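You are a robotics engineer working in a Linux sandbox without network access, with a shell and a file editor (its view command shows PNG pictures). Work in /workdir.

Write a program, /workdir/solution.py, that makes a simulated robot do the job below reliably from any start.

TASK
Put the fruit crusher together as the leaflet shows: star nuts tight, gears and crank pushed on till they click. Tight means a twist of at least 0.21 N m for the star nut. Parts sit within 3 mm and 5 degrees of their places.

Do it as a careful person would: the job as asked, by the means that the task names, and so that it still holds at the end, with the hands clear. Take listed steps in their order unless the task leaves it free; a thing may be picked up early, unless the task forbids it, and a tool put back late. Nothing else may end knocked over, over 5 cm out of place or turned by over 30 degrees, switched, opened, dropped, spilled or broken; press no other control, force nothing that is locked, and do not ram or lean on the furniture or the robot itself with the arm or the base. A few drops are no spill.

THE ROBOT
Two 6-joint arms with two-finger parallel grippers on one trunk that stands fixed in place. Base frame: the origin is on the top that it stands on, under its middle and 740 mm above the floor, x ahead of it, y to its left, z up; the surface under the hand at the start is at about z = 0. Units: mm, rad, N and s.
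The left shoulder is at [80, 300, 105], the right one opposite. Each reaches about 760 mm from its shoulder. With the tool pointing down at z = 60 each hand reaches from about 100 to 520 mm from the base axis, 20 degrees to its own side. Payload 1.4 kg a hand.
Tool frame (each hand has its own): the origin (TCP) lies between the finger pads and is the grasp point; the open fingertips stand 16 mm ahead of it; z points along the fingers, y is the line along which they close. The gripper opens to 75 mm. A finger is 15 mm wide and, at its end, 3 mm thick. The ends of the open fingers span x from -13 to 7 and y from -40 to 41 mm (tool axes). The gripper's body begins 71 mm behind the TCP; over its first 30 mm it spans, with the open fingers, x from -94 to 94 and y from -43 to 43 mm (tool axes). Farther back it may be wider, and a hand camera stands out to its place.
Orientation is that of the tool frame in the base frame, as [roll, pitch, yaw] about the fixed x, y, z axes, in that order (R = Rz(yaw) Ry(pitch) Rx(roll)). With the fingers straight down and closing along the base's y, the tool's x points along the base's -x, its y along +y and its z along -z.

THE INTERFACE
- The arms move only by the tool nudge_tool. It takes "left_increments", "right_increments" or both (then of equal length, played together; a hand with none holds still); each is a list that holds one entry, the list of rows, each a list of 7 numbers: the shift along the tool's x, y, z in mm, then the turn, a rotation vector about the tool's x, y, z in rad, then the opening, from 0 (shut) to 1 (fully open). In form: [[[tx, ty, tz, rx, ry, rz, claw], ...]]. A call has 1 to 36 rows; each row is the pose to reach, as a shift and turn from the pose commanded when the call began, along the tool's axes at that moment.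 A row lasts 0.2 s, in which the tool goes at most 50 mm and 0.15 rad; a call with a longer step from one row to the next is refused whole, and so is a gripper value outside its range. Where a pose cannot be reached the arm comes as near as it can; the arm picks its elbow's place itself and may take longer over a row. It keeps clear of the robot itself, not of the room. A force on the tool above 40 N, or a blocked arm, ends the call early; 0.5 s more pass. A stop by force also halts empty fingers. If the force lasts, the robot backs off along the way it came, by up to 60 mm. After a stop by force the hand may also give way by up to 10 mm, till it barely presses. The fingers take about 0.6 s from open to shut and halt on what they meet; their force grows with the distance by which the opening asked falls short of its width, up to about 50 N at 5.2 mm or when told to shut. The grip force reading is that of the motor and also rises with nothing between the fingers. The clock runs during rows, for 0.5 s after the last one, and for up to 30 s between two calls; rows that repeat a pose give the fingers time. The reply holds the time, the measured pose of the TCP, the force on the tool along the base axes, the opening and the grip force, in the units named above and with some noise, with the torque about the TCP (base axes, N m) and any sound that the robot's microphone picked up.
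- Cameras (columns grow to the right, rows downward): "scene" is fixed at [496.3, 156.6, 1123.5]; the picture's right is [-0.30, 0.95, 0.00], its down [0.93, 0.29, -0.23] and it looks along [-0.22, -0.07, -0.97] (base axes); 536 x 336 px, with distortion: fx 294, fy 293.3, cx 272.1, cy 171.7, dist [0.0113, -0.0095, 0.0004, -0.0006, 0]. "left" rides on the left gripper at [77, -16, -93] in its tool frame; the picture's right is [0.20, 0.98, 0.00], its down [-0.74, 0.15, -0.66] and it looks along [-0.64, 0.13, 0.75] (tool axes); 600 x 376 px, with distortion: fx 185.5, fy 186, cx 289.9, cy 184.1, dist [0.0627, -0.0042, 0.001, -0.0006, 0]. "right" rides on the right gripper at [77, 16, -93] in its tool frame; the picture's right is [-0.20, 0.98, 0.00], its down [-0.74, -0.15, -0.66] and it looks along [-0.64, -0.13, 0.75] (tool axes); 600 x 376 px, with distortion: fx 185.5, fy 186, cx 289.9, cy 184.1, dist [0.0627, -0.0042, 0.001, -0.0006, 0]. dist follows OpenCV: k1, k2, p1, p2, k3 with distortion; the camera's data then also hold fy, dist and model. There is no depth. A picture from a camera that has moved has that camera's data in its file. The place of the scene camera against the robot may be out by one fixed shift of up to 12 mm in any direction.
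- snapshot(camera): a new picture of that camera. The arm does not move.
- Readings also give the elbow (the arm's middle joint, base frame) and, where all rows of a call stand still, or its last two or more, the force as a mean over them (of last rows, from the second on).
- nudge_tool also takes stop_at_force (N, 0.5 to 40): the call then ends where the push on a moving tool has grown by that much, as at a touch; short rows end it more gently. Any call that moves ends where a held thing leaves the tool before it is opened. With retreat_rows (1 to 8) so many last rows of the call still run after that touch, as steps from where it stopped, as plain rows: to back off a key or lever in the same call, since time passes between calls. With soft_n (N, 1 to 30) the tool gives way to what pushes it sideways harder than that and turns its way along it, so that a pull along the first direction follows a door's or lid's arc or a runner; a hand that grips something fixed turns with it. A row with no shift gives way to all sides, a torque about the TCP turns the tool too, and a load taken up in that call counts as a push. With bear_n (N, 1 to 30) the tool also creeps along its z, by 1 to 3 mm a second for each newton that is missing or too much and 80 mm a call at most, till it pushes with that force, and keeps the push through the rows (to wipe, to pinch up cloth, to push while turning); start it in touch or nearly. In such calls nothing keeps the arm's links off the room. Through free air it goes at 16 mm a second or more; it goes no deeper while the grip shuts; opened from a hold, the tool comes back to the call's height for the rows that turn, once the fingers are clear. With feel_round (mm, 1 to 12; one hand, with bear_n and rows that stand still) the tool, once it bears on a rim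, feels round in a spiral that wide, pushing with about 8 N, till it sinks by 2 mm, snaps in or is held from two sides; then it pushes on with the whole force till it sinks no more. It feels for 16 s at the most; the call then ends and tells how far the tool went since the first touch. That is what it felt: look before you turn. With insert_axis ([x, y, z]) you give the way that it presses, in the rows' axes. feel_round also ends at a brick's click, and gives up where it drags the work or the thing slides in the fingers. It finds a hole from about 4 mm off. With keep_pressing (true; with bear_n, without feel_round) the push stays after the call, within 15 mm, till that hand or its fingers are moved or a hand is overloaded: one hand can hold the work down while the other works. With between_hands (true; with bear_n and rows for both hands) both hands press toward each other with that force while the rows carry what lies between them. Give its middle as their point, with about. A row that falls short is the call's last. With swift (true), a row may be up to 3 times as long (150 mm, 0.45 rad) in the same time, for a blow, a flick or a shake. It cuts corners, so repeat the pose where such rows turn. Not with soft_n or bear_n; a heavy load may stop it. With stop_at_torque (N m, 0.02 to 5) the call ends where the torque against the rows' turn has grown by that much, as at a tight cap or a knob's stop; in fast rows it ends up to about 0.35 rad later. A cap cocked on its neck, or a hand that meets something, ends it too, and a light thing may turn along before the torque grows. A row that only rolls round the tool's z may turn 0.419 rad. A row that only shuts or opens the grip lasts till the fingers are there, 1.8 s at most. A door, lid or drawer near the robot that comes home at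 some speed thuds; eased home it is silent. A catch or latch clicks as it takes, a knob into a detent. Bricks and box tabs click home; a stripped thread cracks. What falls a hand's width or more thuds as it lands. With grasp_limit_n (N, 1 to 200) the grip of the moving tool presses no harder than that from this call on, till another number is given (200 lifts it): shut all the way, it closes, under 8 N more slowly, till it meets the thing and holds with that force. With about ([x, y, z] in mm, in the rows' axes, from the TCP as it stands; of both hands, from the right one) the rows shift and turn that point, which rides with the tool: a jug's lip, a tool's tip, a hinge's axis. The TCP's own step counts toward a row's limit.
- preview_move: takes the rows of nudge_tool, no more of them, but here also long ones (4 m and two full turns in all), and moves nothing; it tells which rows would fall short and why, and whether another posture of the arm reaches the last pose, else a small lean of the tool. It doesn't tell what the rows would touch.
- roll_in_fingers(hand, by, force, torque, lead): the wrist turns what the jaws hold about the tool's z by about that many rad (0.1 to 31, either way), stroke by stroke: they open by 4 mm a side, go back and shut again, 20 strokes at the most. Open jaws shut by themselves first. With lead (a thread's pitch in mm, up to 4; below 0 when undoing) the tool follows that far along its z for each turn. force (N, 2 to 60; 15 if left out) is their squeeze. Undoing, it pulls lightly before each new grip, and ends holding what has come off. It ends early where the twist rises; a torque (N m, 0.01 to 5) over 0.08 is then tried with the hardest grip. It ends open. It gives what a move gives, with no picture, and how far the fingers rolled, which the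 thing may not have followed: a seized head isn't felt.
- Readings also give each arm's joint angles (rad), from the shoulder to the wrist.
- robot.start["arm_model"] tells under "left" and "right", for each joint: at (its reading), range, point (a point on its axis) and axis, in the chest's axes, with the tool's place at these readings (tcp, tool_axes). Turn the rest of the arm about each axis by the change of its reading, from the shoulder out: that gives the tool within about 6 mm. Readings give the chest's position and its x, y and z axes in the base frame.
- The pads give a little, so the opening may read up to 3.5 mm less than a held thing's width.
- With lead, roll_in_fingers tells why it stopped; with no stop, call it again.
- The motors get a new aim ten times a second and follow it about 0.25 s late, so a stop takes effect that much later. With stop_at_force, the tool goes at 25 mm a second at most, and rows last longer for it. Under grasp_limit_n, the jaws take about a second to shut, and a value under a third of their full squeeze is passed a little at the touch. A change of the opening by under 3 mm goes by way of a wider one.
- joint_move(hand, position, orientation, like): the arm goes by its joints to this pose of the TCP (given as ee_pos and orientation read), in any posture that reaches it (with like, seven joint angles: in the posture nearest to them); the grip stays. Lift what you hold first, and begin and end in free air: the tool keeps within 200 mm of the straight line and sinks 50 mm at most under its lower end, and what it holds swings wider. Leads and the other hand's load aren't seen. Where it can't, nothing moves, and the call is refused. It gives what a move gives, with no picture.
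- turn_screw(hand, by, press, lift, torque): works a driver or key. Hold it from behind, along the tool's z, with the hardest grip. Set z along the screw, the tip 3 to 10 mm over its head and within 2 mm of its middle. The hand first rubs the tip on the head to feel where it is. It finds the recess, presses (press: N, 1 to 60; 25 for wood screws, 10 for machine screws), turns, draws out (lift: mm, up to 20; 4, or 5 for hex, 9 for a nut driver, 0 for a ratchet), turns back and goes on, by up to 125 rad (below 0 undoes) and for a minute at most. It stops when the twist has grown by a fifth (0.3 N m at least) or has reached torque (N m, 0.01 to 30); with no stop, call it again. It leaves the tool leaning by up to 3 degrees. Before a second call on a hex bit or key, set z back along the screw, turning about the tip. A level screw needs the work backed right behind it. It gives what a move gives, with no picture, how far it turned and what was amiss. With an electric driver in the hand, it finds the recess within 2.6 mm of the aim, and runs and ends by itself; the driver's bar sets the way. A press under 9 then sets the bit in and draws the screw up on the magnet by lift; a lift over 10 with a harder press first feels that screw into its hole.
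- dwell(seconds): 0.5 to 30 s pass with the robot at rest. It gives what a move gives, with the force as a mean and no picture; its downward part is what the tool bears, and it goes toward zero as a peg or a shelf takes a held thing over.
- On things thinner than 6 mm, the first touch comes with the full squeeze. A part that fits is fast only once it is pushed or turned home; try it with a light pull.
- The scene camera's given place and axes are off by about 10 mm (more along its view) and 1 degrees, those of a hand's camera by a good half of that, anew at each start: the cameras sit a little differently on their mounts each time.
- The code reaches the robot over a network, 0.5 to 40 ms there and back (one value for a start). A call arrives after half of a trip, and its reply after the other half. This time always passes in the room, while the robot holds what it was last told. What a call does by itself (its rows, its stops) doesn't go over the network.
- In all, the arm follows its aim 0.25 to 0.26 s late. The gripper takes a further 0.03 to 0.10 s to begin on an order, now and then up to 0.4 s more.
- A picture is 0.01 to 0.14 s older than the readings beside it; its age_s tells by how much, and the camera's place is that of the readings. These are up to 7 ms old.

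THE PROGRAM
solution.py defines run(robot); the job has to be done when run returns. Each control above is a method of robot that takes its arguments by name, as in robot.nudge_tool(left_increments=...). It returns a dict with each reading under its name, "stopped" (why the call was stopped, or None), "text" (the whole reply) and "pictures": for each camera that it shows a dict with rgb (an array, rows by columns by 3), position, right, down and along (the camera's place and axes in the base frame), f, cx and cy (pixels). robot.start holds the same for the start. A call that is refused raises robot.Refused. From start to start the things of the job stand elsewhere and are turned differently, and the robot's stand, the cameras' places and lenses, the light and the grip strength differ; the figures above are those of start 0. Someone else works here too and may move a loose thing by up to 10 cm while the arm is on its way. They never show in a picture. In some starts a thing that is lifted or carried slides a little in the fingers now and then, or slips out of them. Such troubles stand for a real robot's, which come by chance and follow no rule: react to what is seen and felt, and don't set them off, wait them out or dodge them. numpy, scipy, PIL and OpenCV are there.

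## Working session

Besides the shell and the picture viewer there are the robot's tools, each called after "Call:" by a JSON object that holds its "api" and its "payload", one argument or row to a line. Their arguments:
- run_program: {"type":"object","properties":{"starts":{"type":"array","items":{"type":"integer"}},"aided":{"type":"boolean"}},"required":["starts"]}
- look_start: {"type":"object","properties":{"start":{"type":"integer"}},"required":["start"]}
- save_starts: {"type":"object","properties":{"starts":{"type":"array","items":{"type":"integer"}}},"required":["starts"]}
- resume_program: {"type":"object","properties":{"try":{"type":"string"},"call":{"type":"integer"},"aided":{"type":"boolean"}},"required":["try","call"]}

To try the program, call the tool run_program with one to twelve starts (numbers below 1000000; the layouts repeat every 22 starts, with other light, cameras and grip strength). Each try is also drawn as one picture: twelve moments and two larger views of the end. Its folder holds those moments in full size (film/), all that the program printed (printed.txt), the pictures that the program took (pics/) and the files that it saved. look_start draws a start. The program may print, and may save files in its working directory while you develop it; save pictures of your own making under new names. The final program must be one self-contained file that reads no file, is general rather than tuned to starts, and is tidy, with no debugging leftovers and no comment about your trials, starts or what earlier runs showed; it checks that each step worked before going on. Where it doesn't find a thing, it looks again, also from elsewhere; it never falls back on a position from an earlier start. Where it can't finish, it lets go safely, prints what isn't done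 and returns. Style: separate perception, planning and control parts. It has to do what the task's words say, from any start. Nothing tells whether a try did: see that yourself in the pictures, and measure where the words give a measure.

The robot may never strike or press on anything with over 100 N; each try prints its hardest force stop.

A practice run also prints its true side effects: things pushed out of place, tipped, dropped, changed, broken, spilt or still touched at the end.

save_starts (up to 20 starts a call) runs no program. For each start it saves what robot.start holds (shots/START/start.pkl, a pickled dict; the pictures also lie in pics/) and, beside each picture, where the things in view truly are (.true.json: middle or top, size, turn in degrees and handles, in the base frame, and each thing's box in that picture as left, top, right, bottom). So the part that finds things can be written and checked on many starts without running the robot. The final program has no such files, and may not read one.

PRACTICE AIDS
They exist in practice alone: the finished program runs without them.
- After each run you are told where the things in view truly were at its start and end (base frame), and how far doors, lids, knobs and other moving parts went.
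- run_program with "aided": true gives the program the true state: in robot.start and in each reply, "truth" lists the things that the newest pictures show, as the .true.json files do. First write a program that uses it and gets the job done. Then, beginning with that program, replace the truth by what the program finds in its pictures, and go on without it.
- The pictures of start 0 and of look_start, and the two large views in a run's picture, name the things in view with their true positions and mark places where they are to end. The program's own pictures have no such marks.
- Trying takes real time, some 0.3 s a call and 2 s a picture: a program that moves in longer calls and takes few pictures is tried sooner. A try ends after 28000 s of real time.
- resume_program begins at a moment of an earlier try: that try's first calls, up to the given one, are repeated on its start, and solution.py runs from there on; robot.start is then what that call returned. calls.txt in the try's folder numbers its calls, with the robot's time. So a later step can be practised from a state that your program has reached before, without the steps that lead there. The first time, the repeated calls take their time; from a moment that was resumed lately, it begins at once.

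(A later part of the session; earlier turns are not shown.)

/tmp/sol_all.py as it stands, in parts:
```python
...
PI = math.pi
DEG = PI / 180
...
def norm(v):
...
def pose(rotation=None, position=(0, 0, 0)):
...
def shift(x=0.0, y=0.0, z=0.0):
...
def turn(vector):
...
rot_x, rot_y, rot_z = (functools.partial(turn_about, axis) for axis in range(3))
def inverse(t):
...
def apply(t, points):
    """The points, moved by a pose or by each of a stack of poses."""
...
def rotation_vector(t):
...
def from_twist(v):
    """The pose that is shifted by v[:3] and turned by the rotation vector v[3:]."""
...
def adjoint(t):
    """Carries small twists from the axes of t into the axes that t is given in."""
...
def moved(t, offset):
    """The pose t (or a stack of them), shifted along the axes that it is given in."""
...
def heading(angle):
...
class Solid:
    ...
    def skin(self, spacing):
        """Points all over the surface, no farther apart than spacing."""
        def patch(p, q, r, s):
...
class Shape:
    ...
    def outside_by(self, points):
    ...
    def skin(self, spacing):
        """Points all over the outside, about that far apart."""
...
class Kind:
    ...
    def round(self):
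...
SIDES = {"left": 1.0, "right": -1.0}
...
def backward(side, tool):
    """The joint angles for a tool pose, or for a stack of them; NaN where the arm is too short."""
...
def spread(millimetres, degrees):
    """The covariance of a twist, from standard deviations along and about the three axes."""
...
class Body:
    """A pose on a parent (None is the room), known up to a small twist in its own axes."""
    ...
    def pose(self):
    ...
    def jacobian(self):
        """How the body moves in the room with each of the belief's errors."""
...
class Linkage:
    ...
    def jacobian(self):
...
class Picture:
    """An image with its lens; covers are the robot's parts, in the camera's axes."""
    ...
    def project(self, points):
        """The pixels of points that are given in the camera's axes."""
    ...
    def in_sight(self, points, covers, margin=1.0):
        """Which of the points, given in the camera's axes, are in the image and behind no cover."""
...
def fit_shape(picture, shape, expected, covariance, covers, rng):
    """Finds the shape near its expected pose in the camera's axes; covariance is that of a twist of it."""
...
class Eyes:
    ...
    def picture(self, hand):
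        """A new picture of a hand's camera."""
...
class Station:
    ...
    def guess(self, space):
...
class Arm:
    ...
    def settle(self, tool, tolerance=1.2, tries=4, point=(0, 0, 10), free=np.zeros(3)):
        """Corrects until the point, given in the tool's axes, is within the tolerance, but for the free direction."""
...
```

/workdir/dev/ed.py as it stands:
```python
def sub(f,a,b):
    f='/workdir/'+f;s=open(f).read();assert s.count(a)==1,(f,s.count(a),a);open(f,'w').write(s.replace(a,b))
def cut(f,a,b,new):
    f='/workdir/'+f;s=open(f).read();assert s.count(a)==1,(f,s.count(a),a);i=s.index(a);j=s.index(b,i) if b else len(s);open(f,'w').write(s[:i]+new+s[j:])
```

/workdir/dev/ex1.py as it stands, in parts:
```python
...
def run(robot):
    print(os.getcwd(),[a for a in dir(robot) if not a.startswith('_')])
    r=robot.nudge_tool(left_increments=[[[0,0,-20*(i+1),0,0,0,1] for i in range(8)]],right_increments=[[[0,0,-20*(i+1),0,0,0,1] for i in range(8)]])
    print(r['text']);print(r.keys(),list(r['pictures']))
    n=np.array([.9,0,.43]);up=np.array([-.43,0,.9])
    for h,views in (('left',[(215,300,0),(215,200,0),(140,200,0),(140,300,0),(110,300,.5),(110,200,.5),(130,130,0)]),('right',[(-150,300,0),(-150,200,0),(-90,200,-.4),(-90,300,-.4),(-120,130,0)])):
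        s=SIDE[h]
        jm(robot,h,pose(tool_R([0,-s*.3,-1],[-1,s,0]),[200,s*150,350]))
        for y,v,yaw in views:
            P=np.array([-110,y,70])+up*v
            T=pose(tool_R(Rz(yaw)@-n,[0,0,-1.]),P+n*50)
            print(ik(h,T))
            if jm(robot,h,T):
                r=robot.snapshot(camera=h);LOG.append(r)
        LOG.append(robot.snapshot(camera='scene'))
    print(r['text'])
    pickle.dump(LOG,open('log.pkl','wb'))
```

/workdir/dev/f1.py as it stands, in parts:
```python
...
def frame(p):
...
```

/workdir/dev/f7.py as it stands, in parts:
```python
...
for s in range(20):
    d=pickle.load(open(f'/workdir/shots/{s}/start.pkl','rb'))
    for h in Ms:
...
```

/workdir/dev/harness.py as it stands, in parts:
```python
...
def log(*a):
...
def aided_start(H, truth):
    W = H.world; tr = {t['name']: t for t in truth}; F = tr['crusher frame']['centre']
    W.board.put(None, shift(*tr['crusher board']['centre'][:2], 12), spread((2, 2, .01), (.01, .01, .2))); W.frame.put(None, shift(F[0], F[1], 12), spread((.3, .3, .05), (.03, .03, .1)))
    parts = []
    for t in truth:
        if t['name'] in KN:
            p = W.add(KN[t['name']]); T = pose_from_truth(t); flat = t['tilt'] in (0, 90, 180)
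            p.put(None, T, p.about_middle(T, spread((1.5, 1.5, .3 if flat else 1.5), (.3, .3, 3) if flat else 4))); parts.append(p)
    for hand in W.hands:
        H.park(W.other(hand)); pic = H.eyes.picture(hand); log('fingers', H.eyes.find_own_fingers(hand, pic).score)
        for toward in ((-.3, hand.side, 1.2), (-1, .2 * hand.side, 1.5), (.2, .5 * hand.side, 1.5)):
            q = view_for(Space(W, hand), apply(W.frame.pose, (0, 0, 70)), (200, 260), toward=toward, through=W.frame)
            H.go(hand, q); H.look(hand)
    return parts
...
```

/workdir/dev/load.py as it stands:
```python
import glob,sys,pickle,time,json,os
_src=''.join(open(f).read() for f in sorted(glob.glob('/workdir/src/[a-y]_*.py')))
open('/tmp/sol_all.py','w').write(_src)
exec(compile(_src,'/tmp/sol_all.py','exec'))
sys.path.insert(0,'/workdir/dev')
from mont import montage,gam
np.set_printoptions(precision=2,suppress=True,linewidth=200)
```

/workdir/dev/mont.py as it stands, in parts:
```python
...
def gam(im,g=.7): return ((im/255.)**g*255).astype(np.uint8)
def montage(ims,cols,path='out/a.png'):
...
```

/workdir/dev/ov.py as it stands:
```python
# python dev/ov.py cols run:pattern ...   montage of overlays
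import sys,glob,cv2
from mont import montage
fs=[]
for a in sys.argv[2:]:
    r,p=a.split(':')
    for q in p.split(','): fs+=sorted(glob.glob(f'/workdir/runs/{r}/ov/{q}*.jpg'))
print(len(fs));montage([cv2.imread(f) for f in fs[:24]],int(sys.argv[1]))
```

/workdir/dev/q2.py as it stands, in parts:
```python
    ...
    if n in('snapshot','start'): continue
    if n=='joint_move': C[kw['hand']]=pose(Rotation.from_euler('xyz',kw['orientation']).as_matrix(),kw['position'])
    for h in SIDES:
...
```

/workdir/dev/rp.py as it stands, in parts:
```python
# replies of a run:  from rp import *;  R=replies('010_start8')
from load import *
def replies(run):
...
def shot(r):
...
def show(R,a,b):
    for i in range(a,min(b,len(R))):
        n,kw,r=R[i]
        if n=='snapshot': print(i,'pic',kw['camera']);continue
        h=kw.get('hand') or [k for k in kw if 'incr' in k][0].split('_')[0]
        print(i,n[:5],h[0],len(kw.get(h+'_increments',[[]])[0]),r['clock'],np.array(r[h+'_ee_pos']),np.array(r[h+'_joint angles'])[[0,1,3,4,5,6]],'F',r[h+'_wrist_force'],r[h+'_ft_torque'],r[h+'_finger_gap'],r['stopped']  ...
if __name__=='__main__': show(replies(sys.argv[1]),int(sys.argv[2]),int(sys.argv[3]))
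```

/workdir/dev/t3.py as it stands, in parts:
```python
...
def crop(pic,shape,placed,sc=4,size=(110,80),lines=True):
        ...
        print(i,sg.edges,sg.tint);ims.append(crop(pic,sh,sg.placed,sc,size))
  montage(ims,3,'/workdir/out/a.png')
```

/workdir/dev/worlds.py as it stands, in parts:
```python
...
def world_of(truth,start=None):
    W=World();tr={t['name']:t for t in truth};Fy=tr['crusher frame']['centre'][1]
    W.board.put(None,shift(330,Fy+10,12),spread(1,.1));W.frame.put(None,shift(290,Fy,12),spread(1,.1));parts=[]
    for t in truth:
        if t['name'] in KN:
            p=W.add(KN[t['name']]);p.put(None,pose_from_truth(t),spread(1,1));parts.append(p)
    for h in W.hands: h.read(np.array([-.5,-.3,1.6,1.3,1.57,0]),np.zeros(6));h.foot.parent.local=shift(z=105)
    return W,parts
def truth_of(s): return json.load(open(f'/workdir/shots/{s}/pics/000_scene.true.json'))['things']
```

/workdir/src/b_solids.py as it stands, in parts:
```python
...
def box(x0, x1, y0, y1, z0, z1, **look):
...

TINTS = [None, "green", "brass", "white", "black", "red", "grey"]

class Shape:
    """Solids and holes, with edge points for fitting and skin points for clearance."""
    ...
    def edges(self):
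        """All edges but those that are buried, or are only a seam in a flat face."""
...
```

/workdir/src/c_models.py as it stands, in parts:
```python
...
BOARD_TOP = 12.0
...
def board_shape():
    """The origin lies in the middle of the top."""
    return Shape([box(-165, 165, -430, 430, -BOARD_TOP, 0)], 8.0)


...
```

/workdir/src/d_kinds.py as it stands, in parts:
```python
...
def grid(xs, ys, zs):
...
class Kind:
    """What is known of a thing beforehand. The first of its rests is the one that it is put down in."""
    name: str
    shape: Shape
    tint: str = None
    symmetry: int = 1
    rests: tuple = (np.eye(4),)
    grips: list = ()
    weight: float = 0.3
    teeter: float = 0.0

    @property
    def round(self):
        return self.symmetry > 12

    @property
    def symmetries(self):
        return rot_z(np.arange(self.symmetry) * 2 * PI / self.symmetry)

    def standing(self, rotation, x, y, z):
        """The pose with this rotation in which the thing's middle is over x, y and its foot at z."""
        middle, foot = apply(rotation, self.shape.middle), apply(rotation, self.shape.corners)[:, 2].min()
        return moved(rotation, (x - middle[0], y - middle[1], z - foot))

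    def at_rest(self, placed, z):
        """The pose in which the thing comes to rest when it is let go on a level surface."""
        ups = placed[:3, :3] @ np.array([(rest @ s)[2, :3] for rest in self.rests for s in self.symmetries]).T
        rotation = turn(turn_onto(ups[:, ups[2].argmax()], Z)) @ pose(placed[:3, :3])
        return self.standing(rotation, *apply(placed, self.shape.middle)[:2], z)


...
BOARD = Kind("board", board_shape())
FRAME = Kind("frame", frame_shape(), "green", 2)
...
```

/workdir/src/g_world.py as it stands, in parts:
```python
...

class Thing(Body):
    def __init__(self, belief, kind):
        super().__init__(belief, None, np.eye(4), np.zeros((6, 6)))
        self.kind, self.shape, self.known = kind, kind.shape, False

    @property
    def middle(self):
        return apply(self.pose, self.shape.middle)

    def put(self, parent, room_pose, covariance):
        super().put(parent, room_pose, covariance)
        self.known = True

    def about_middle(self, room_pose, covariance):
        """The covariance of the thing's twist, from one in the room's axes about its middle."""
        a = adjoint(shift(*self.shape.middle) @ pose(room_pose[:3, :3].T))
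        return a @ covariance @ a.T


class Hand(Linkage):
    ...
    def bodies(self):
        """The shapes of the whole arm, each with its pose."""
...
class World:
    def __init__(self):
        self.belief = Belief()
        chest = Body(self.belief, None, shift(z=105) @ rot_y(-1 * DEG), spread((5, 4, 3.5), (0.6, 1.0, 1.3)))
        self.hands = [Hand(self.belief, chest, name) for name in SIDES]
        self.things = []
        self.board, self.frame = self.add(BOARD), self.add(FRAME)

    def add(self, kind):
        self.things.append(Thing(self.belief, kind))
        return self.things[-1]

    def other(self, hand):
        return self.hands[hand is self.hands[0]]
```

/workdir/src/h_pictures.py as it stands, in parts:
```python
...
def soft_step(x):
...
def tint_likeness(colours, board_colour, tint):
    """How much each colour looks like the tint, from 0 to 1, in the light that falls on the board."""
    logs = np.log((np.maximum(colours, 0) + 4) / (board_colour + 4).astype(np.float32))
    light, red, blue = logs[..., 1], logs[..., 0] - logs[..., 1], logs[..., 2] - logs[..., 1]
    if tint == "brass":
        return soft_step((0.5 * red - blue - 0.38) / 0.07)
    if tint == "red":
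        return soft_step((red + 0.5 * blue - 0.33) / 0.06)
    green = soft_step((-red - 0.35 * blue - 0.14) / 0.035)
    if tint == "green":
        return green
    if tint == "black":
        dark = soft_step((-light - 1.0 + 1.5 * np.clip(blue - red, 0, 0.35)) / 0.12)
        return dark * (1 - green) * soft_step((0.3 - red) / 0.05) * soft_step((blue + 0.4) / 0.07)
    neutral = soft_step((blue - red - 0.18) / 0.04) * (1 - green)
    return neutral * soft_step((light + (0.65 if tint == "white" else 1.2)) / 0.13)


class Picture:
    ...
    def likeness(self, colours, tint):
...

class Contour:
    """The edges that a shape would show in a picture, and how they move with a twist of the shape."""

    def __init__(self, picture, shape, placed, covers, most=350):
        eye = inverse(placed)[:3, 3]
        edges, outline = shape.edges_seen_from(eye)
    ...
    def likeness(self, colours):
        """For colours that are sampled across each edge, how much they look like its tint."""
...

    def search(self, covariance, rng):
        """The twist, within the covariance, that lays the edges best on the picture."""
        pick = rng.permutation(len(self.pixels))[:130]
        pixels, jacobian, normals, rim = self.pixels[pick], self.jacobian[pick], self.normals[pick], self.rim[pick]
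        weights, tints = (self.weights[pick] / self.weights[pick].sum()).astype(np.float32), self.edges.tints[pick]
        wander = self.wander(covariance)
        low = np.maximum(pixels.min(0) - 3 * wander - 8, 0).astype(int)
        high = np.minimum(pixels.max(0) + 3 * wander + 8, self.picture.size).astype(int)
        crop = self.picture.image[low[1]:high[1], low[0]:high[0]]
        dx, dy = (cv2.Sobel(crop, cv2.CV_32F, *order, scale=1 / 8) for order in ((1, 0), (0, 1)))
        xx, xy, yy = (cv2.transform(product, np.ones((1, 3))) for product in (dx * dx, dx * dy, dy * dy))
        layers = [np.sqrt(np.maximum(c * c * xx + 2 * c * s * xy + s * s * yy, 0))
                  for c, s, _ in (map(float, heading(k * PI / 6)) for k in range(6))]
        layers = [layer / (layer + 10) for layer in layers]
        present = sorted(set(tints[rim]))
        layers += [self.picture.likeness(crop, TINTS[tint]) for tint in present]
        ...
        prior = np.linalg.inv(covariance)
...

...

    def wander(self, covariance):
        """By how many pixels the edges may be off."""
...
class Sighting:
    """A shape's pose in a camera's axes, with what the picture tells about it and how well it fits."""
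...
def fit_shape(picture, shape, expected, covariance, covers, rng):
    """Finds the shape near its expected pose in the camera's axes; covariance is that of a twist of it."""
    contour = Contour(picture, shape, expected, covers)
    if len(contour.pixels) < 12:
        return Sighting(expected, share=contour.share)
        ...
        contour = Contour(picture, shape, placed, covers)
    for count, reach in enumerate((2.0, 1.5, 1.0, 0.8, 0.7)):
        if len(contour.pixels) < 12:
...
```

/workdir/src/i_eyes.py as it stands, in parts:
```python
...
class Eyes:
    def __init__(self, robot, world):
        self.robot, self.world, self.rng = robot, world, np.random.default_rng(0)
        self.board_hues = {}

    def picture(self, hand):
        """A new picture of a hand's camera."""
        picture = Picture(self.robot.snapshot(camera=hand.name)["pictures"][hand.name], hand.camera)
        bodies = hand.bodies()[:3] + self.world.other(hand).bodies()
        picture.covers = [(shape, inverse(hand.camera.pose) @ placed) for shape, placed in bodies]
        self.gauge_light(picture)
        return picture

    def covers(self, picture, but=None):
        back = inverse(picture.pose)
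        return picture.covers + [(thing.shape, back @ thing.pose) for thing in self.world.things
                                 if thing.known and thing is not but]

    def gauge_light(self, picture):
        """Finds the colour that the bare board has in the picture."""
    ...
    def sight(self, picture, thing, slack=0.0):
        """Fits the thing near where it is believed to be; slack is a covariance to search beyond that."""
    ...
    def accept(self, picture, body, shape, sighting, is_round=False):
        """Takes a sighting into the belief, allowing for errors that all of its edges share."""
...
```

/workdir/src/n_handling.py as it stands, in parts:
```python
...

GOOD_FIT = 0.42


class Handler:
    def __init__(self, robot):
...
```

```bash
cd /workdir/dev && cat > q3.py <<'EOF'
from rp import *
def walk(x):
    if isinstance(x,dict):
        if 'left_joint angles' in x: yield x
        else:
            for v in x.values(): yield from walk(v)
    elif isinstance(x,(list,tuple)):
        for v in x: yield from walk(v)
for f in sorted(glob.glob('/workdir/runs/00[2-8]*/log.pkl')):
    L=pickle.load(open(f,'rb'));rows=[(r[h+'_joint angles'],r[h+'_wrist_force'],r[h+'_ft_torque']) for r in walk(L) for h in SIDES]
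    rows.sort(key=lambda x:-x[0][4]);print(f.split('/')[-2],rows[:1])
for s in range(20):
    st=pickle.load(open(f'/workdir/shots/{s}/start.pkl','rb'));print([st[h+'_joint angles'][4] for h in SIDES],end='')
R=replies('010_start8');k,p=shot(R[128][2]);cv2.imwrite('/workdir/out/a.png',cv2.resize(gam(p['rgb'][:,:,::-1]),None,fx=1.6,fy=1.6))
EOF
export OMP_NUM_THREADS=1; python q3.py; grep -l "reach" ../runs/00*/printed.txt
```

```text
003_start0 []
004_start0 []
005_start12 []
008_start12 [([0.642, 0.433, 0.0, 0.934, 1.452, 1.159, -1.288], [0.0, -0.2, -1.4], [0.01, -0.06, 0.06])]
008_start13 [([0.475, 0.099, 0.0, 1.365, 1.456, 1.007, 1.372], [3.5, 2.1, 3.7], [-0.1, 0.04, -0.04])]
008_start17 [([0.009, 0.461, 0.0, 1.286, 1.428, 1.562, 0.012], [-0.6, 0.8, -1.1], [0.02, 0.02, 0.01])]
008_start34 [([0.281, -0.073, 0.0, 1.99, 1.436, 0.81, 1.543], [-0.2, 2.5, 0.4], [-0.03, -0.06, -0.01])]
008_start35 [([0.009, 0.447, 0.0, 1.269, 1.447, 1.564, 0.012], [0.1, 0.4, 0.0], [-0.01, 0.01, 0.01])]
008_start39 [([0.726, 0.161, 0.0, 1.115, 1.438, 1.295, -0.785], [6.3, 5.6, 8.0], [-0.11, 0.09, -0.13])]
[1.384, 1.428][1.382, 1.424][1.426, 1.398][1.442, 1.407][1.419, 1.45][1.433, 1.454][1.431, 1.374][1.353, 1.421][1.36, 1.452][1.405, 1.405][1.386, 1.438][1.447, 1.426][1.391, 1.426][1.45, 1.419][1.421, 1.358][1.347, 1.433][1.372, 1.419][1.377, 1.428][1.44, 1.442][1.381, 1.424]../runs/003_start0/printed.txt
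../runs/004_start0/printed.txt
../runs/006_start12/printed.txt
../runs/006_start13/printed.txt
../runs/006_start17/printed.txt
```

View /workdir/out/a.png

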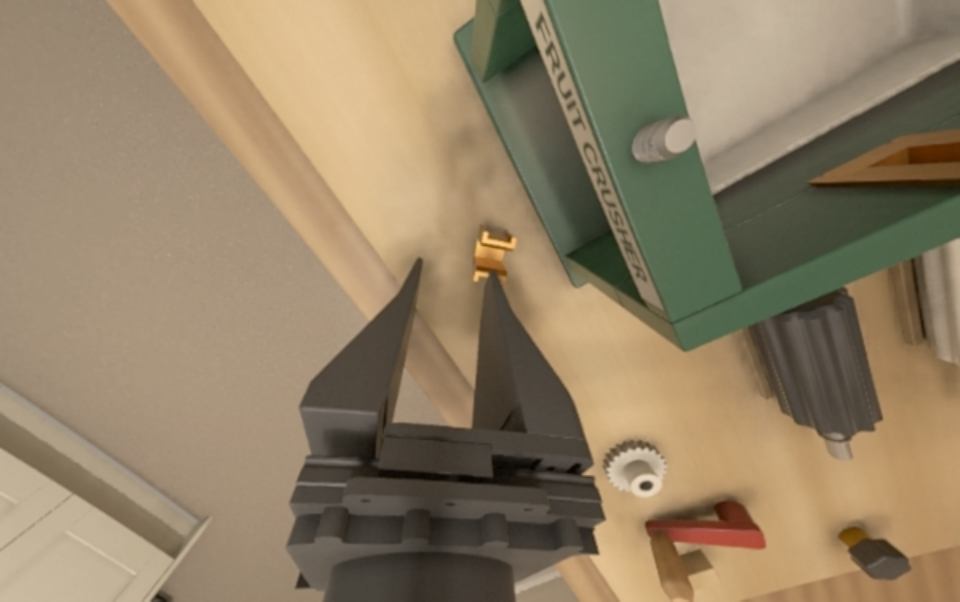

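```bash
cd /workdir && grep -h -i "reach" runs/00[346]*/printed.txt | cut -c1-330 | head -8; cd dev; cat > q4.py <<'EOF'
from rp import *
R=replies('010_start8');C=None
for i,(n,kw,r) in enumerate(R[:128]):
    if n=='joint_move' and kw['hand']=='left': C=pose(Rotation.from_euler('xyz',kw['orientation']).as_matrix(),kw['position'])
    if 'left_increments' in kw:
        rows=kw['left_increments'][0];Q=np.array([backward(1,C@from_twist(np.array(x[:6]))) for x in rows]);C=C@from_twist(np.array(rows[-1][:6]))
print(Q[-9:])
EOF
python q4.py; python - <<'EOF'
import pickle,numpy as np
L=pickle.load(open('/workdir/runs/005_start12/log.pkl','rb'));print(type(L),L[0].keys())
EOF
```

```text
left hand out of reach, approached as far as the arm can: row 2 (row 2: joint 4 at its end (1 is at the shoulder); short by 4.0 mm and 0.0 rad)
right hand out of reach, approached as far as the arm can: row 2 (row 2: joint 4 at its end (1 is at the shoulder); short by 16.0 mm and 0.0 rad)
dict_keys(['stopped', 'text', 'clock', 'left_ee_pos', 'left_orientation', 'left_wrist_force', 'left_ft_torque', 'left_finger_gap', 'left_grip_force', 'left_joint angles', 'left_elbow', 'left hand out of reach, approached as far as the arm can', 'right_ee_pos', 'right_orientation', 'right_wrist_force', 'right_ft_torque', 'right_f
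left hand out of reach, approached as far as the arm can: row 15 (row 15: the arm would meet the robot's body; short by 7.0 mm and 0.14 rad)
left hand out of reach, approached as far as the arm can: row 25 (row 25: joint 6 at its end (1 is at the shoulder); short by 5.0 mm and 0.105 rad)
!! ['left hand out of reach, approached as far as the arm can: row 13 (row 13: joint 6 at its end (1 is at the shoulder); short by 18.0 mm and 0.122 rad)']
!! ['left hand out of reach, approached as far as the arm can: row 14 (row 14: joint 6 at its end (1 is at the shoulder); short by 5.0 mm and 0.052 rad)']
!! ['left hand out of reach, approached as far as the arm can: row 13 (row 13: joint 6 at its end (1 is at the shoulder); short by 18.0 mm and 0.122 rad)']
[[0.4  0.46 0.76 1.5  1.17 1.16]
 [0.4  0.56 0.76 1.5  1.17 1.16]
 [0.4  0.66 0.76 1.5  1.17 1.16]
 [0.4  0.76 0.76 1.5  1.17 1.16]
 [0.4  0.86 0.76 1.5  1.17 1.16]
 [0.4  0.93 0.76 1.5  1.17 1.16]
 [0.4  0.96 0.76 1.5  1.17 1.16]
 [0.4  0.96 0.76 1.5  1.17 1.16]
 [0.4  0.96 0.76 1.5  1.17 1.16]]
<class 'list'> dict_keys(['stopped', 'text', 'taken', 'truth', 'pictures', 'tag', 'cmd'])
```

```bash
cd /workdir/dev && cat > /tmp/v.py <<'EOF'
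from load import *
ims=[]
for s in (0,3,6,14):
    st=pickle.load(open(f'/workdir/shots/{s}/start.pkl','rb'));im=st['pictures']['scene']['rgb'][40:290,70:470,::-1]
    ims.append(cv2.resize(gam(im,.8),None,fx=1.7,fy=1.7,interpolation=cv2.INTER_CUBIC))
montage(ims,2,'/workdir/out/a.png')
EOF
PYTHONPATH=. python /tmp/v.py
```

```text
Traceback (most recent call last):
  File "/tmp/v.py", line 1, in <module>
    from load import *
  File "/workdir/dev/load.py", line 4, in <module>
    exec(compile(_src,'/tmp/sol_all.py','exec'))
    ~~~~^^^^^^^^^^^^^^^^^^^^^^^^^^^^^^^^^^^^^^^^
  File "/tmp/sol_all.py", line 7, in <module>
    import cv2
ModuleNotFoundError: No module named 'cv2'
```

View /workdir/out/a.png

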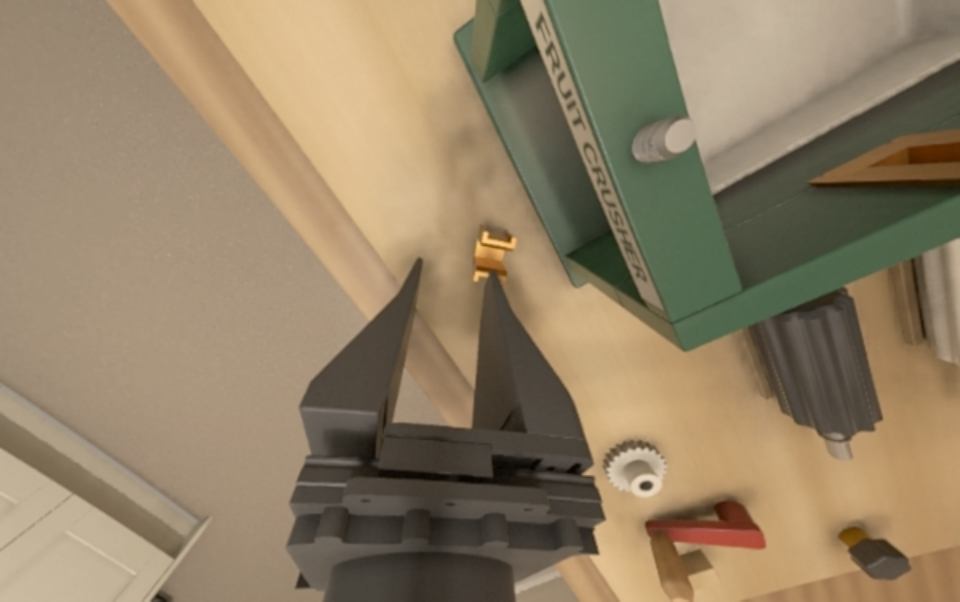

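```bash
cd /workdir/dev && cp /tmp/v.py v.py && python v.py && echo ok
```

```text
ok
```

View /workdir/out/a.png

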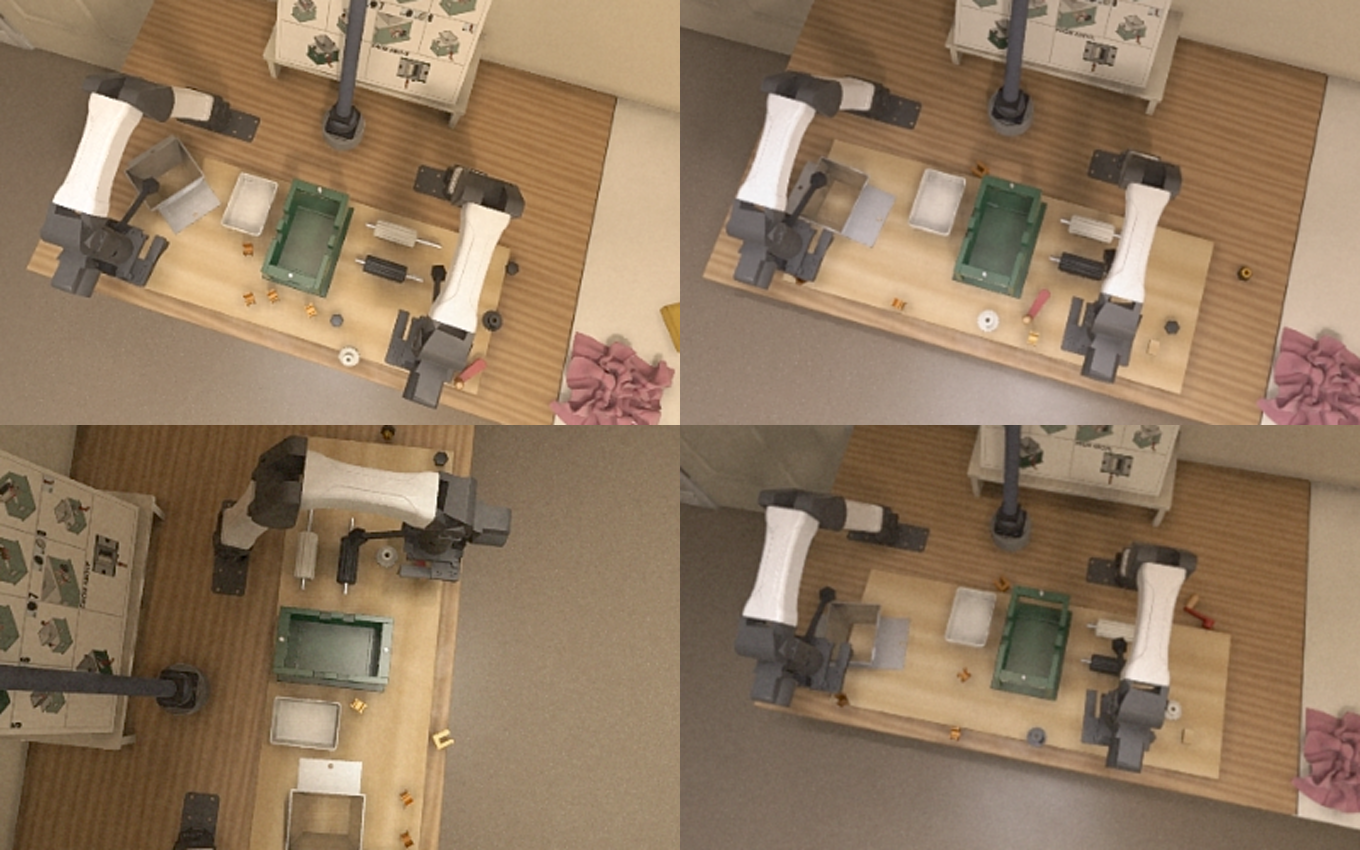

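```bash
cd /workdir
python - <<'EOF'
import sys;sys.path.insert(0,'dev')
from ed import *
cut('src/h_pictures.py','''    def search(self, covariance, rng):''','''    def wander(self''','''    def search(self, covariance, rng):
        """The twist, within the covariance, that lays the edges best on the picture."""
        wander, prior = self.wander(covariance), np.linalg.inv(covariance)
        evidence = Evidence(self.picture, self.pixels.min(0) - 3 * wander - 8, self.pixels.max(0) + 3 * wander + 8)
        mean, scatter = np.zeros(6), covariance
        for blur in np.geomspace(np.clip(wander / 2.5, 1, 4), 0.7, 3 if wander < 4 else 6):
            twists = rng.multivariate_normal(mean, scatter, 400 if wander < 4 else 900, method="cholesky")
            twists[0] = mean
            pixels = (twists @ self.jacobian.reshape(-1, 6).T).reshape(len(twists), -1, 2) + self.pixels
            scores = evidence.scores(self, pixels, blur) - 0.002 * ((twists @ prior) * twists).sum(1)
            elite = twists[np.argsort(-scores)[:25]]
            mean, scatter = elite[:6].mean(0), 1.3 * np.cov(elite.T) + 1e-4 * covariance
        return mean

''')
sub('src/h_pictures.py','''class Contour:
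''','''class Evidence:
    """Maps of the edges and tints in a part of a picture, to score many placings of a contour at once."""

    def __init__(self, picture, low, high):
        self.picture, self.low = picture, np.clip(low, 0, picture.size - 4).astype(int)
        high = np.clip(high, self.low + 4, picture.size).astype(int)
        self.crop, self.maps = picture.image[self.low[1]:high[1], self.low[0]:high[0]], {}
        dx, dy = (cv2.Sobel(self.crop, cv2.CV_32F, *order, scale=1 / 8) for order in ((1, 0), (0, 1)))
        xx, xy, yy = (cv2.transform(product, np.ones((1, 3))) for product in (dx * dx, dx * dy, dy * dy))
        slopes = [np.sqrt(np.maximum(c * c * xx + 2 * c * s * xy + s * s * yy, 0))
                  for c, s, _ in (map(float, heading(k * PI / 6)) for k in range(6))]
        self.layers = {None: [slope / (slope + 10) for slope in slopes]}

    def read(self, tint, blur, layer, pixels):
        """Values from a blurred map of a tint, or with no tint from those of the edges' six directions."""
        if tint not in self.layers:
            self.layers[tint] = [self.picture.likeness(self.crop, tint)]
        if (tint, blur) not in self.maps:
            self.maps[tint, blur] = np.array([np.pad(cv2.GaussianBlur(values, (0, 0), blur), 1)
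                                              for values in self.layers[tint]])
        at = np.clip(pixels + (1.5 - self.low).astype(np.float32), 0, np.float32(self.crop.shape[1::-1]) + 1)
        return self.maps[tint, blur][layer, at[..., 1].astype(np.int32), at[..., 0].astype(np.int32)]

    def scores(self, contour, pixels, blur):
        """How well the contour fits with its points at each of these sets of pixels."""
        pixels, weights = pixels.astype(np.float32), (contour.weights / contour.weights.sum()).astype(np.float32)
        layer = np.round(np.arctan2(contour.normals[:, 1], contour.normals[:, 0]) / (PI / 6)).astype(int) % 6
        scores = self.read(None, blur, layer, pixels) @ weights
        for tint in set(contour.edges.tints[contour.rim]):
            rim = contour.rim & (contour.edges.tints == tint)
            step = ((0.8 + 0.6 * blur) * contour.normals[rim]).astype(np.float32)
            inside, outside = (self.read(TINTS[tint], blur, 0, pixels[:, rim] + k * step) for k in (-1, 1))
            scores += 0.7 * (inside - outside) @ weights[rim]
        return scores


class Contour:
''')
cut('src/h_pictures.py','''    contour = Contour(picture, shape, expected, covers)
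''','''    for count, reach''','''    contour = Contour(picture, shape, expected, covers, most=130)
    if len(contour.pixels) < 12:
        return Sighting(expected, share=contour.share)
    placed, prior = expected, np.linalg.inv(covariance)
    if contour.wander(covariance) > 1.0:
        placed = expected @ from_twist(contour.search(covariance, rng))
    contour = Contour(picture, shape, placed, covers)
''')
sub('src/h_pictures.py','''    if tint == "brass":
''','''    if tint == "board":
        return soft_step((light + 0.2) / 0.12)
    if tint == "brass":
''')
sub('src/b_solids.py','"red", "grey"]','"red", "grey", "board"]')
sub('src/c_models.py','''    return Shape([box(-165, 165, -430, 430, -BOARD_TOP, 0)], 8.0)''','''    shape = Shape([box(-165, 165, -430, 430, -BOARD_TOP, 0, tint="board")], 8.0)
    return shape''')
EOF
cd dev && cat > t4.py <<'EOF'
# frame and board from the scene picture, by blob
from rp import *
from worlds import truth_of
for s in range(20):
    st=pickle.load(open(f'/workdir/shots/{s}/start.pkl','rb'));p=st['pictures']['scene'];T=pose(np.column_stack([p['right'],p['down'],p['along']]),p['position'])
    print(s,np.round(T[:3,3]),np.round(p['f']),p['rgb'].shape[:2],end=' | ')
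    if s%3==2: print()
EOF
python t4.py
```

```text
0 [ 496.  157. 1124.] 294.0 (336, 536) | 1 [ 738. -367. 1375.] 380.0 (336, 536) | 2 [ 803.   72. 1426.] 413.0 (336, 536) | 
3 [ 587.  193. 1480.] 414.0 (336, 536) | 4 [ 647. -233. 1094.] 289.0 (336, 536) | 5 [ 365. -220. 1164.] 313.0 (336, 536) | 
6 [ 316.   18. 1109.] 318.0 (336, 536) | 7 [ 617. -250. 1073.] 318.0 (336, 536) | 8 [927. 962. 914.] 457.0 (336, 536) | 
9 [ 587.  286. 1455.] 403.0 (336, 536) | 10 [ 514. -443. 1439.] 389.0 (336, 536) | 11 [ 351.  233. 1116.] 333.0 (336, 536) | 
12 [ 709.  141. 1435.] 370.0 (336, 536) | 13 [ 491. -130. 1027.] 316.0 (336, 536) | 14 [ 615.  169. 1128.] 294.0 (336, 536) | 
15 [ 730.  324. 1441.] 417.0 (336, 536) | 16 [ 590. -292. 1090.] 278.0 (336, 536) | 17 [ 334.  143. 1115.] 395.0 (336, 536) | 
18 [ 644.  263. 1442.] 415.0 (336, 536) | 19 [ 862. -102. 1471.] 457.0 (336, 536) | 
```

```bash
cd /workdir && cat > src/j_finding.py <<'EOF'
# ======================================================================
# Perception III: finding things that may lie anywhere
# ======================================================================

GOOD_FIT, SURE_FIT = 0.42, 0.5
CELL = 3.0
TINT_GROUPS = (("green",), ("red",), ("white", "grey", "black"), ("brass",))


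@dataclass
class Find:
    """A thing of some kind that a picture shows, with the covariance that its way of lying allows."""
    kind: Kind
    sighting: Sighting
    covariance: np.ndarray


class Finder:
    def __init__(self, eyes):
        self.eyes, self.world = eyes, eyes.world

    def patches(self, picture, tints, height, farthest):
        """The middles and areas of tinted patches that no known thing explains, the largest first."""
        xs, ys = np.arange(*WORK_AREA[0], CELL), np.arange(*WORK_AREA[1], CELL)
        points = grid(xs, ys, height)
        seen = apply(inverse(picture.pose), points)
        colours = picture.colours(picture.project(seen).reshape(len(xs), len(ys), 2))
        tinted = np.max([picture.likeness(colours, tint) for tint in tints], axis=0).ravel() > 0.5
        tinted &= np.linalg.norm(seen, axis=1) < farthest
        tinted[tinted] = picture.in_sight(seen[tinted], self.eyes.covers(picture, self.world.board), margin=4.0)
        mask = cv2.morphologyEx(tinted.reshape(len(xs), len(ys)).astype(np.uint8), cv2.MORPH_CLOSE, np.ones((3, 3)))
        _, _, stats, middles = cv2.connectedComponentsWithStats(mask)
        patches = [(np.array([xs[0] + CELL * row, ys[0] + CELL * column, height]), CELL ** 2 * cells)
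                   for (column, row), cells in zip(middles[1:], stats[1:, cv2.CC_STAT_AREA])]
        return sorted(patches, key=lambda patch: -patch[1])

    def ways_to_lie(self, kind, spot):
        """The poses that a thing can have at a spot, and how freely it may depart from them."""
        step = np.clip(12 / kind.shape.radius, 10 * DEG, 30 * DEG)
        turns = [rot_z(yaw) @ rest for rest in kind.rests
                 for yaw in np.arange(0, 2 * PI / (kind.symmetry if abs(rest[2, 2]) > 0.99 else 1) - 0.01, step)]
        beyond, outward = self.world.beyond_board(spot)
        if kind is FRAME or abs(beyond) > min(kind.shape.radius + 8, 45):
            level = BOARD_TOP if kind is FRAME or beyond < 0 else 0.0
            return [kind.standing(t, *spot[:2], level) for t in turns], spread((3, 3, 0.4), (0.4, 0.4, step / 3 / DEG))
        poses = [kind.standing(t, *spot[:2], BOARD_TOP if beyond < 2 else 0.0) for t in turns]
        for tilt in (10, 20, 30) if kind.round else (20,):
            leaning = turn(np.cross(Z, outward) * tilt * DEG * min(30 / kind.shape.radius, 1))
            poses += [kind.standing(leaning @ t, *spot[:2], 1.0) for t in turns]
        lean = min(150 / kind.shape.radius, 6)
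        return poses, spread(4, (lean, lean, step / 3 / DEG))

    def best_fit(self, picture, evidence, kind, spot):
        """The likeliest pose of a thing of this kind around a spot."""
        back, covers, shape = inverse(picture.pose), self.eyes.covers(picture, self.world.board), kind.shape
        pixel = norm(apply(back, spot)) / picture.focal[0]
        reach = max(kind.patch_offset * shape.radius, 9)
        blur = round(float(np.clip(shape.radius / 35 / pixel, 1.2, 3.5)), 1)
        steps = np.linspace(-reach, reach, 2 * int(reach / (1.5 * blur * pixel) + 1) + 1)
        offsets, guesses = grid(steps, steps, 0), []
        poses, covariance = self.ways_to_lie(kind, spot)
        for placed in poses:
            contour = Contour(picture, shape, back @ placed, picture.covers, most=90)
            if len(contour.pixels) > 12 and contour.share > 0.3:
                points = apply(back @ placed, contour.edges.points) + (offsets @ back[:3, :3].T)[:, None]
                scores = evidence.scores(contour, picture.project(points), blur)
                guesses.append((scores.max(), moved(placed, offsets[scores.argmax()])))
        finds = []
        for _, placed in sorted(guesses, key=lambda guess: -guess[0])[:5]:
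            search = about_middle(shape, placed, covariance + spread(1.5 + shape.radius / 30, 0.5))
            sighting = fit_shape(picture, shape, back @ placed, search, covers, self.eyes.rng)
            if sighting.share > 0.45 and self.world.has_room(shape, picture.pose @ sighting.placed):
                finds.append(Find(kind, sighting, covariance))
        return max(finds, key=lambda find: find.sighting.score, default=None)

    def identify(self, picture, evidence, kinds, spot, area):
        """What a patch most likely is, or None."""
        finds = [self.best_fit(picture, evidence, kind, spot) for kind in kinds
                 if kind.patch_area[0] < area < kind.patch_area[1]]
        best = max(filter(None, finds), key=lambda find: find.sighting.score, default=None)
        return best if best and best.sighting.score > SURE_FIT else None

    def place(self, picture, thing, find):
        """Takes a find into the belief."""
        placed = picture.pose @ find.sighting.placed
        level = thing.kind.at_rest(placed, self.world.ground(apply(placed, thing.shape.middle)))
        if find.covariance[2, 2] < 1:
            eye, middle = picture.pose[:3, 3], apply(placed, thing.shape.middle)
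            sinking = apply(level, thing.shape.middle)[2] - middle[2]
            placed = moved(level, (middle - eye) * [1, 1, 0] * sinking / (middle - eye)[2])
        thing.put(None, placed, thing.about_middle(placed, find.covariance + spread((20, 20, 0), (0, 0, 10))))
        self.eyes.accept(picture, thing, thing.shape, find.sighting, thing.kind.round)

    def scan(self, picture, farthest=380.0):
        """Finds in the picture what it can of the things whose places are not known."""
        evidence = Evidence(picture, np.zeros(2), picture.size)
        for tints in TINT_GROUPS:
            things = [thing for thing in self.world.things if thing.kind.tint in tints]
            if all(thing.known for thing in things):
                continue
            height = 70.0 if self.world.frame in things else 22.0
            for spot, area in self.patches(picture, tints, height, farthest)[:10]:
                wanted = {thing.kind: thing for thing in things if not thing.known}
                covers = self.eyes.covers(picture, self.world.board)
                if wanted and picture.in_sight(apply(inverse(picture.pose), spot[None]), covers[len(picture.covers):])[0]:
                    rivals = dict.fromkeys(thing.kind for thing in things if thing.kind in wanted or thing.kind.small)
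                    find = self.identify(picture, evidence, rivals, spot, area)
                    if find and find.kind in wanted:
                        self.place(picture, wanted[find.kind], find)
EOF
python - <<'EOF'
import sys;sys.path.insert(0,'dev')
from ed import *
sub('src/n_handling.py','GOOD_FIT = 0.42\n\n\n','')
sub('src/c_models.py','''    shape = Shape([box(-165, 165, -430, 430, -BOARD_TOP, 0, tint="board")], 8.0)
    return shape''','''    return Shape([box(-165, 165, -430, 430, -BOARD_TOP, 0, tint="board")], 8.0)''')
cut('src/g_world.py','''    def about_middle(self''','''class Hand''','''    def about_middle(self, room_pose, covariance):
        return about_middle(self.shape, room_pose, covariance)


''')
sub('src/g_world.py','''class Thing(Body):''','''WORK_AREA = ((100, 545), (-620, 700))


def about_middle(shape, room_pose, covariance):
    """The covariance of a shape's twist, from one in the room's axes about its middle."""
    a = adjoint(shift(*shape.middle) @ pose(room_pose[:3, :3].T))
    return a @ covariance @ a.T


class Thing(Body):''')
cut('src/g_world.py','''        self.things = []''',None,'''        self.things = []
        self.board, self.frame = self.add(BOARD), self.add(FRAME)
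        self.board.local = shift(np.mean(WORK_AREA[0]), 0, BOARD_TOP)

    def add(self, kind):
        self.things.append(Thing(self.belief, kind))
        return self.things[-1]

    def other(self, hand):
        return self.hands[hand is self.hands[0]]

    def beyond_board(self, point):
        """How far a point lies beyond the board's nearest edge, and the way out over that edge."""
        local = apply(inverse(self.board.pose), point)[:2]
        beyond = np.abs(local) - self.board.shape.high[:2]
        return beyond.max(), self.board.pose[:3, beyond.argmax()] * np.sign(local[beyond.argmax()])

    def ground(self, point):
        return BOARD_TOP if not self.board.known or self.beyond_board(point)[0] < 0 else 0.0

    def has_room(self, shape, placed):
        """Whether the shape stays out of the known things."""
        points = apply(placed, shape.skin(shape.radius / 4))
        return all(thing.shape.outside_by(apply(inverse(thing.pose), points)).min() > -3 for thing in self.things
                   if thing.known and thing is not self.board
                   and norm(thing.middle - apply(placed, shape.middle)) < thing.shape.radius + shape.radius)
''')
sub('src/d_kinds.py','''    teeter: float = 0.0

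''','''    teeter: float = 0.0

    @property
    def small(self):
        return self.shape.radius < 40

    @property
    def patch_area(self):
        """The least and the most of the ground that the thing's tint may cover in a picture."""
        x, y, z = np.sort(self.shape.high - self.shape.low)
        return (0.1 if self.tint in ("grey", "red") else 0.2) * y * z, 3.5 * (x + y) * z

    @property
    def patch_offset(self):
        """How far that patch's middle may lie from the thing's, as a share of its radius."""
        return 0.8 if self.tint == "grey" else 0.45

''')
sub('src/i_eyes.py','''        self.board_hues = {}

    def picture(self, hand):''','''        self.board_hues = {}
        given = robot.start["pictures"]["scene"]
        axes = np.column_stack([given["right"], given["down"], given["along"]])
        self.scene_camera = Body(world.belief, None, pose(Rotation.from_matrix(axes).as_matrix(), given["position"]),
                                 spread((11, 11, 18), 0.8))

    def overview(self):
        """A new picture of the scene camera."""
        picture = Picture(self.robot.snapshot(camera="scene")["pictures"]["scene"], self.scene_camera)
        picture.covers = [(shape, inverse(picture.pose) @ placed)
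                          for hand in self.world.hands for shape, placed in hand.bodies()]
        self.gauge_light(picture)
        return picture

    def picture(self, hand):''')
EOF
cd dev && cat > t4.py <<'EOF'
# frame and board from the scene picture
from rp import *
from worlds import truth_of
class Rb:
    def __init__(s,st): s.start=st
    def snapshot(s,camera): return s.start
ims=[]
for s in range(20):
    st=pickle.load(open(f'/workdir/shots/{s}/start.pkl','rb'));t0=time.process_time();H=Handler(Rb(st));W=H.world;F=Finder(H.eyes)
    pic=H.eyes.overview();tr={t['name']:t for t in truth_of(s)}
    spot,area=F.patches(pic,('green',),70,3000)[0];f=F.best_fit(pic,Evidence(pic,np.zeros(2),pic.size),FRAME,spot)
    if not f: print(s,'none',spot,area);continue
    F.place(pic,W.frame,f);e=W.frame.pose[:3,3]-tr['crusher frame']['centre']
    W.board.put(None,shift(330,W.frame.middle[1],12),spread((20,20,.01),(.01,.01,2)));H.eyes.gauge_light(pic);b=H.eyes.sight(pic,W.board);H.eyes.accept(pic,W.board,BOARD.shape,b)
    print(s,int(area),f'{f.sighting.edges:.2f} {f.sighting.tint:.2f} {f.sighting.share:.2f}',e[:2],rotation_vector(W.frame.pose)/DEG,f'board {b.edges:.2f} {b.tint:.2f}',(W.board.pose[:3,3]-tr['crusher board']['centre']-e)[:2],round(rotation_vector(W.board.pose)[2]/DEG,1),f'{time.process_time()-t0:.1f}s')
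EOF
export OMP_NUM_THREADS=1 OPENBLAS_NUM_THREADS=1; python t4.py
```

```text
0 30753 0.77 0.80 1.00 [13.28  7.49] [  0.05   0.17 179.97] board 0.82 0.30 [-6.43 -2.2 ] -0.0 0.5s
1 36018 0.84 0.86 1.00 [15.66 -3.74] [   0.26    0.32 -179.03] board 0.66 0.34 [32.5   0.22] 0.8 0.5s
2 34173 0.82 0.81 1.00 [-10.43  -6.64] [-0.26  0.37  0.34] board 0.81 0.46 [-2.57 -3.82] 0.3 0.5s
3 31779 0.77 0.79 1.00 [ 2.61 -2.97] [-0.02  0.22 -0.61] board 0.80 0.43 [28.45 -3.83] -0.5 0.5s
4 36180 0.83 0.85 1.00 [11.75  0.65] [0.18 0.03 0.07] board 0.76 0.43 [31.28 -1.09] -0.1 0.5s
5 32085 0.85 0.67 1.00 [-13.46   1.69] [-0.03 -0.06  0.58] board 0.70 0.13 [  2.59 -11.71] 0.5 0.5s
6 22293 0.72 0.52 1.00 [-3.83 -7.35] [ -0.43   0.21 179.18] board 0.87 0.25 [ 3.49 -5.52] -0.0 0.5s
7 37467 0.82 0.85 1.00 [13.03 -1.25] [-0.24  0.18 -0.19] board 0.80 0.29 [-5.94 -7.33] -0.3 0.6s
8 8928 0.40 0.16 0.51 [ 57.06 -36.96] [-0.5   0.18 58.54] board 0.64 0.57 [-48.26  13.9 ] 0.7 0.5s
9 33777 0.78 0.83 1.00 [ 6.76 -2.77] [-0.02  0.27 -0.19] board 0.91 0.43 [-8.34  1.93] -0.1 0.5s
10 34650 0.80 0.75 1.00 [ 4.69 -7.53] [  -0.24   -0.35 -179.5 ] board 0.83 0.30 [-2.72 -4.16] 0.4 0.5s
11 25767 0.79 0.58 1.00 [ 3.49 21.16] [-0.06 -0.05  0.68] board 0.87 0.36 [-1.35 -6.23] 0.7 0.6s
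12 33597 0.80 0.82 1.00 [ 22.32 -14.91] [-0.07 -0.02  0.91] board 0.78 0.45 [26.79 -2.89] 0.9 0.5s
13 34326 0.77 0.61 1.00 [16.38 11.89] [-0.07 -0.07 -0.46] board 0.79 0.30 [-6.05 -5.04] -0.5 0.5s
14 33597 0.77 0.82 1.00 [-13.39   1.43] [-0.11  0.34  0.65] board 0.88 0.47 [-1.36 -3.65] 0.7 0.5s
15 36738 0.85 0.88 1.00 [ 8.34 -3.52] [-0.07  0.01 -0.22] board 0.75 0.46 [28.93 -2.57] -0.1 0.4s
16 34794 0.81 0.82 1.00 [-10.68   0.84] [  -0.59   -0.33 -179.43] board 0.87 0.35 [-1.79 -8.82] 0.4 0.4s
17 29898 0.80 0.70 1.00 [-10.15  -4.13] [   0.01   -0.09 -179.44] board 0.95 0.34 [  2.7  -14.58] 0.5 0.4s
18 34443 0.84 0.86 1.00 [28.27  5.51] [ -0.26   0.08 179.  ] board 0.83 0.39 [-6.33 -2.64] -0.9 0.4s
19 33210 0.81 0.88 1.00 [ 5.41 11.23] [-0.12  0.86  0.25] board 0.76 0.41 [-19.29  -7.09] 0.2 0.4s
```

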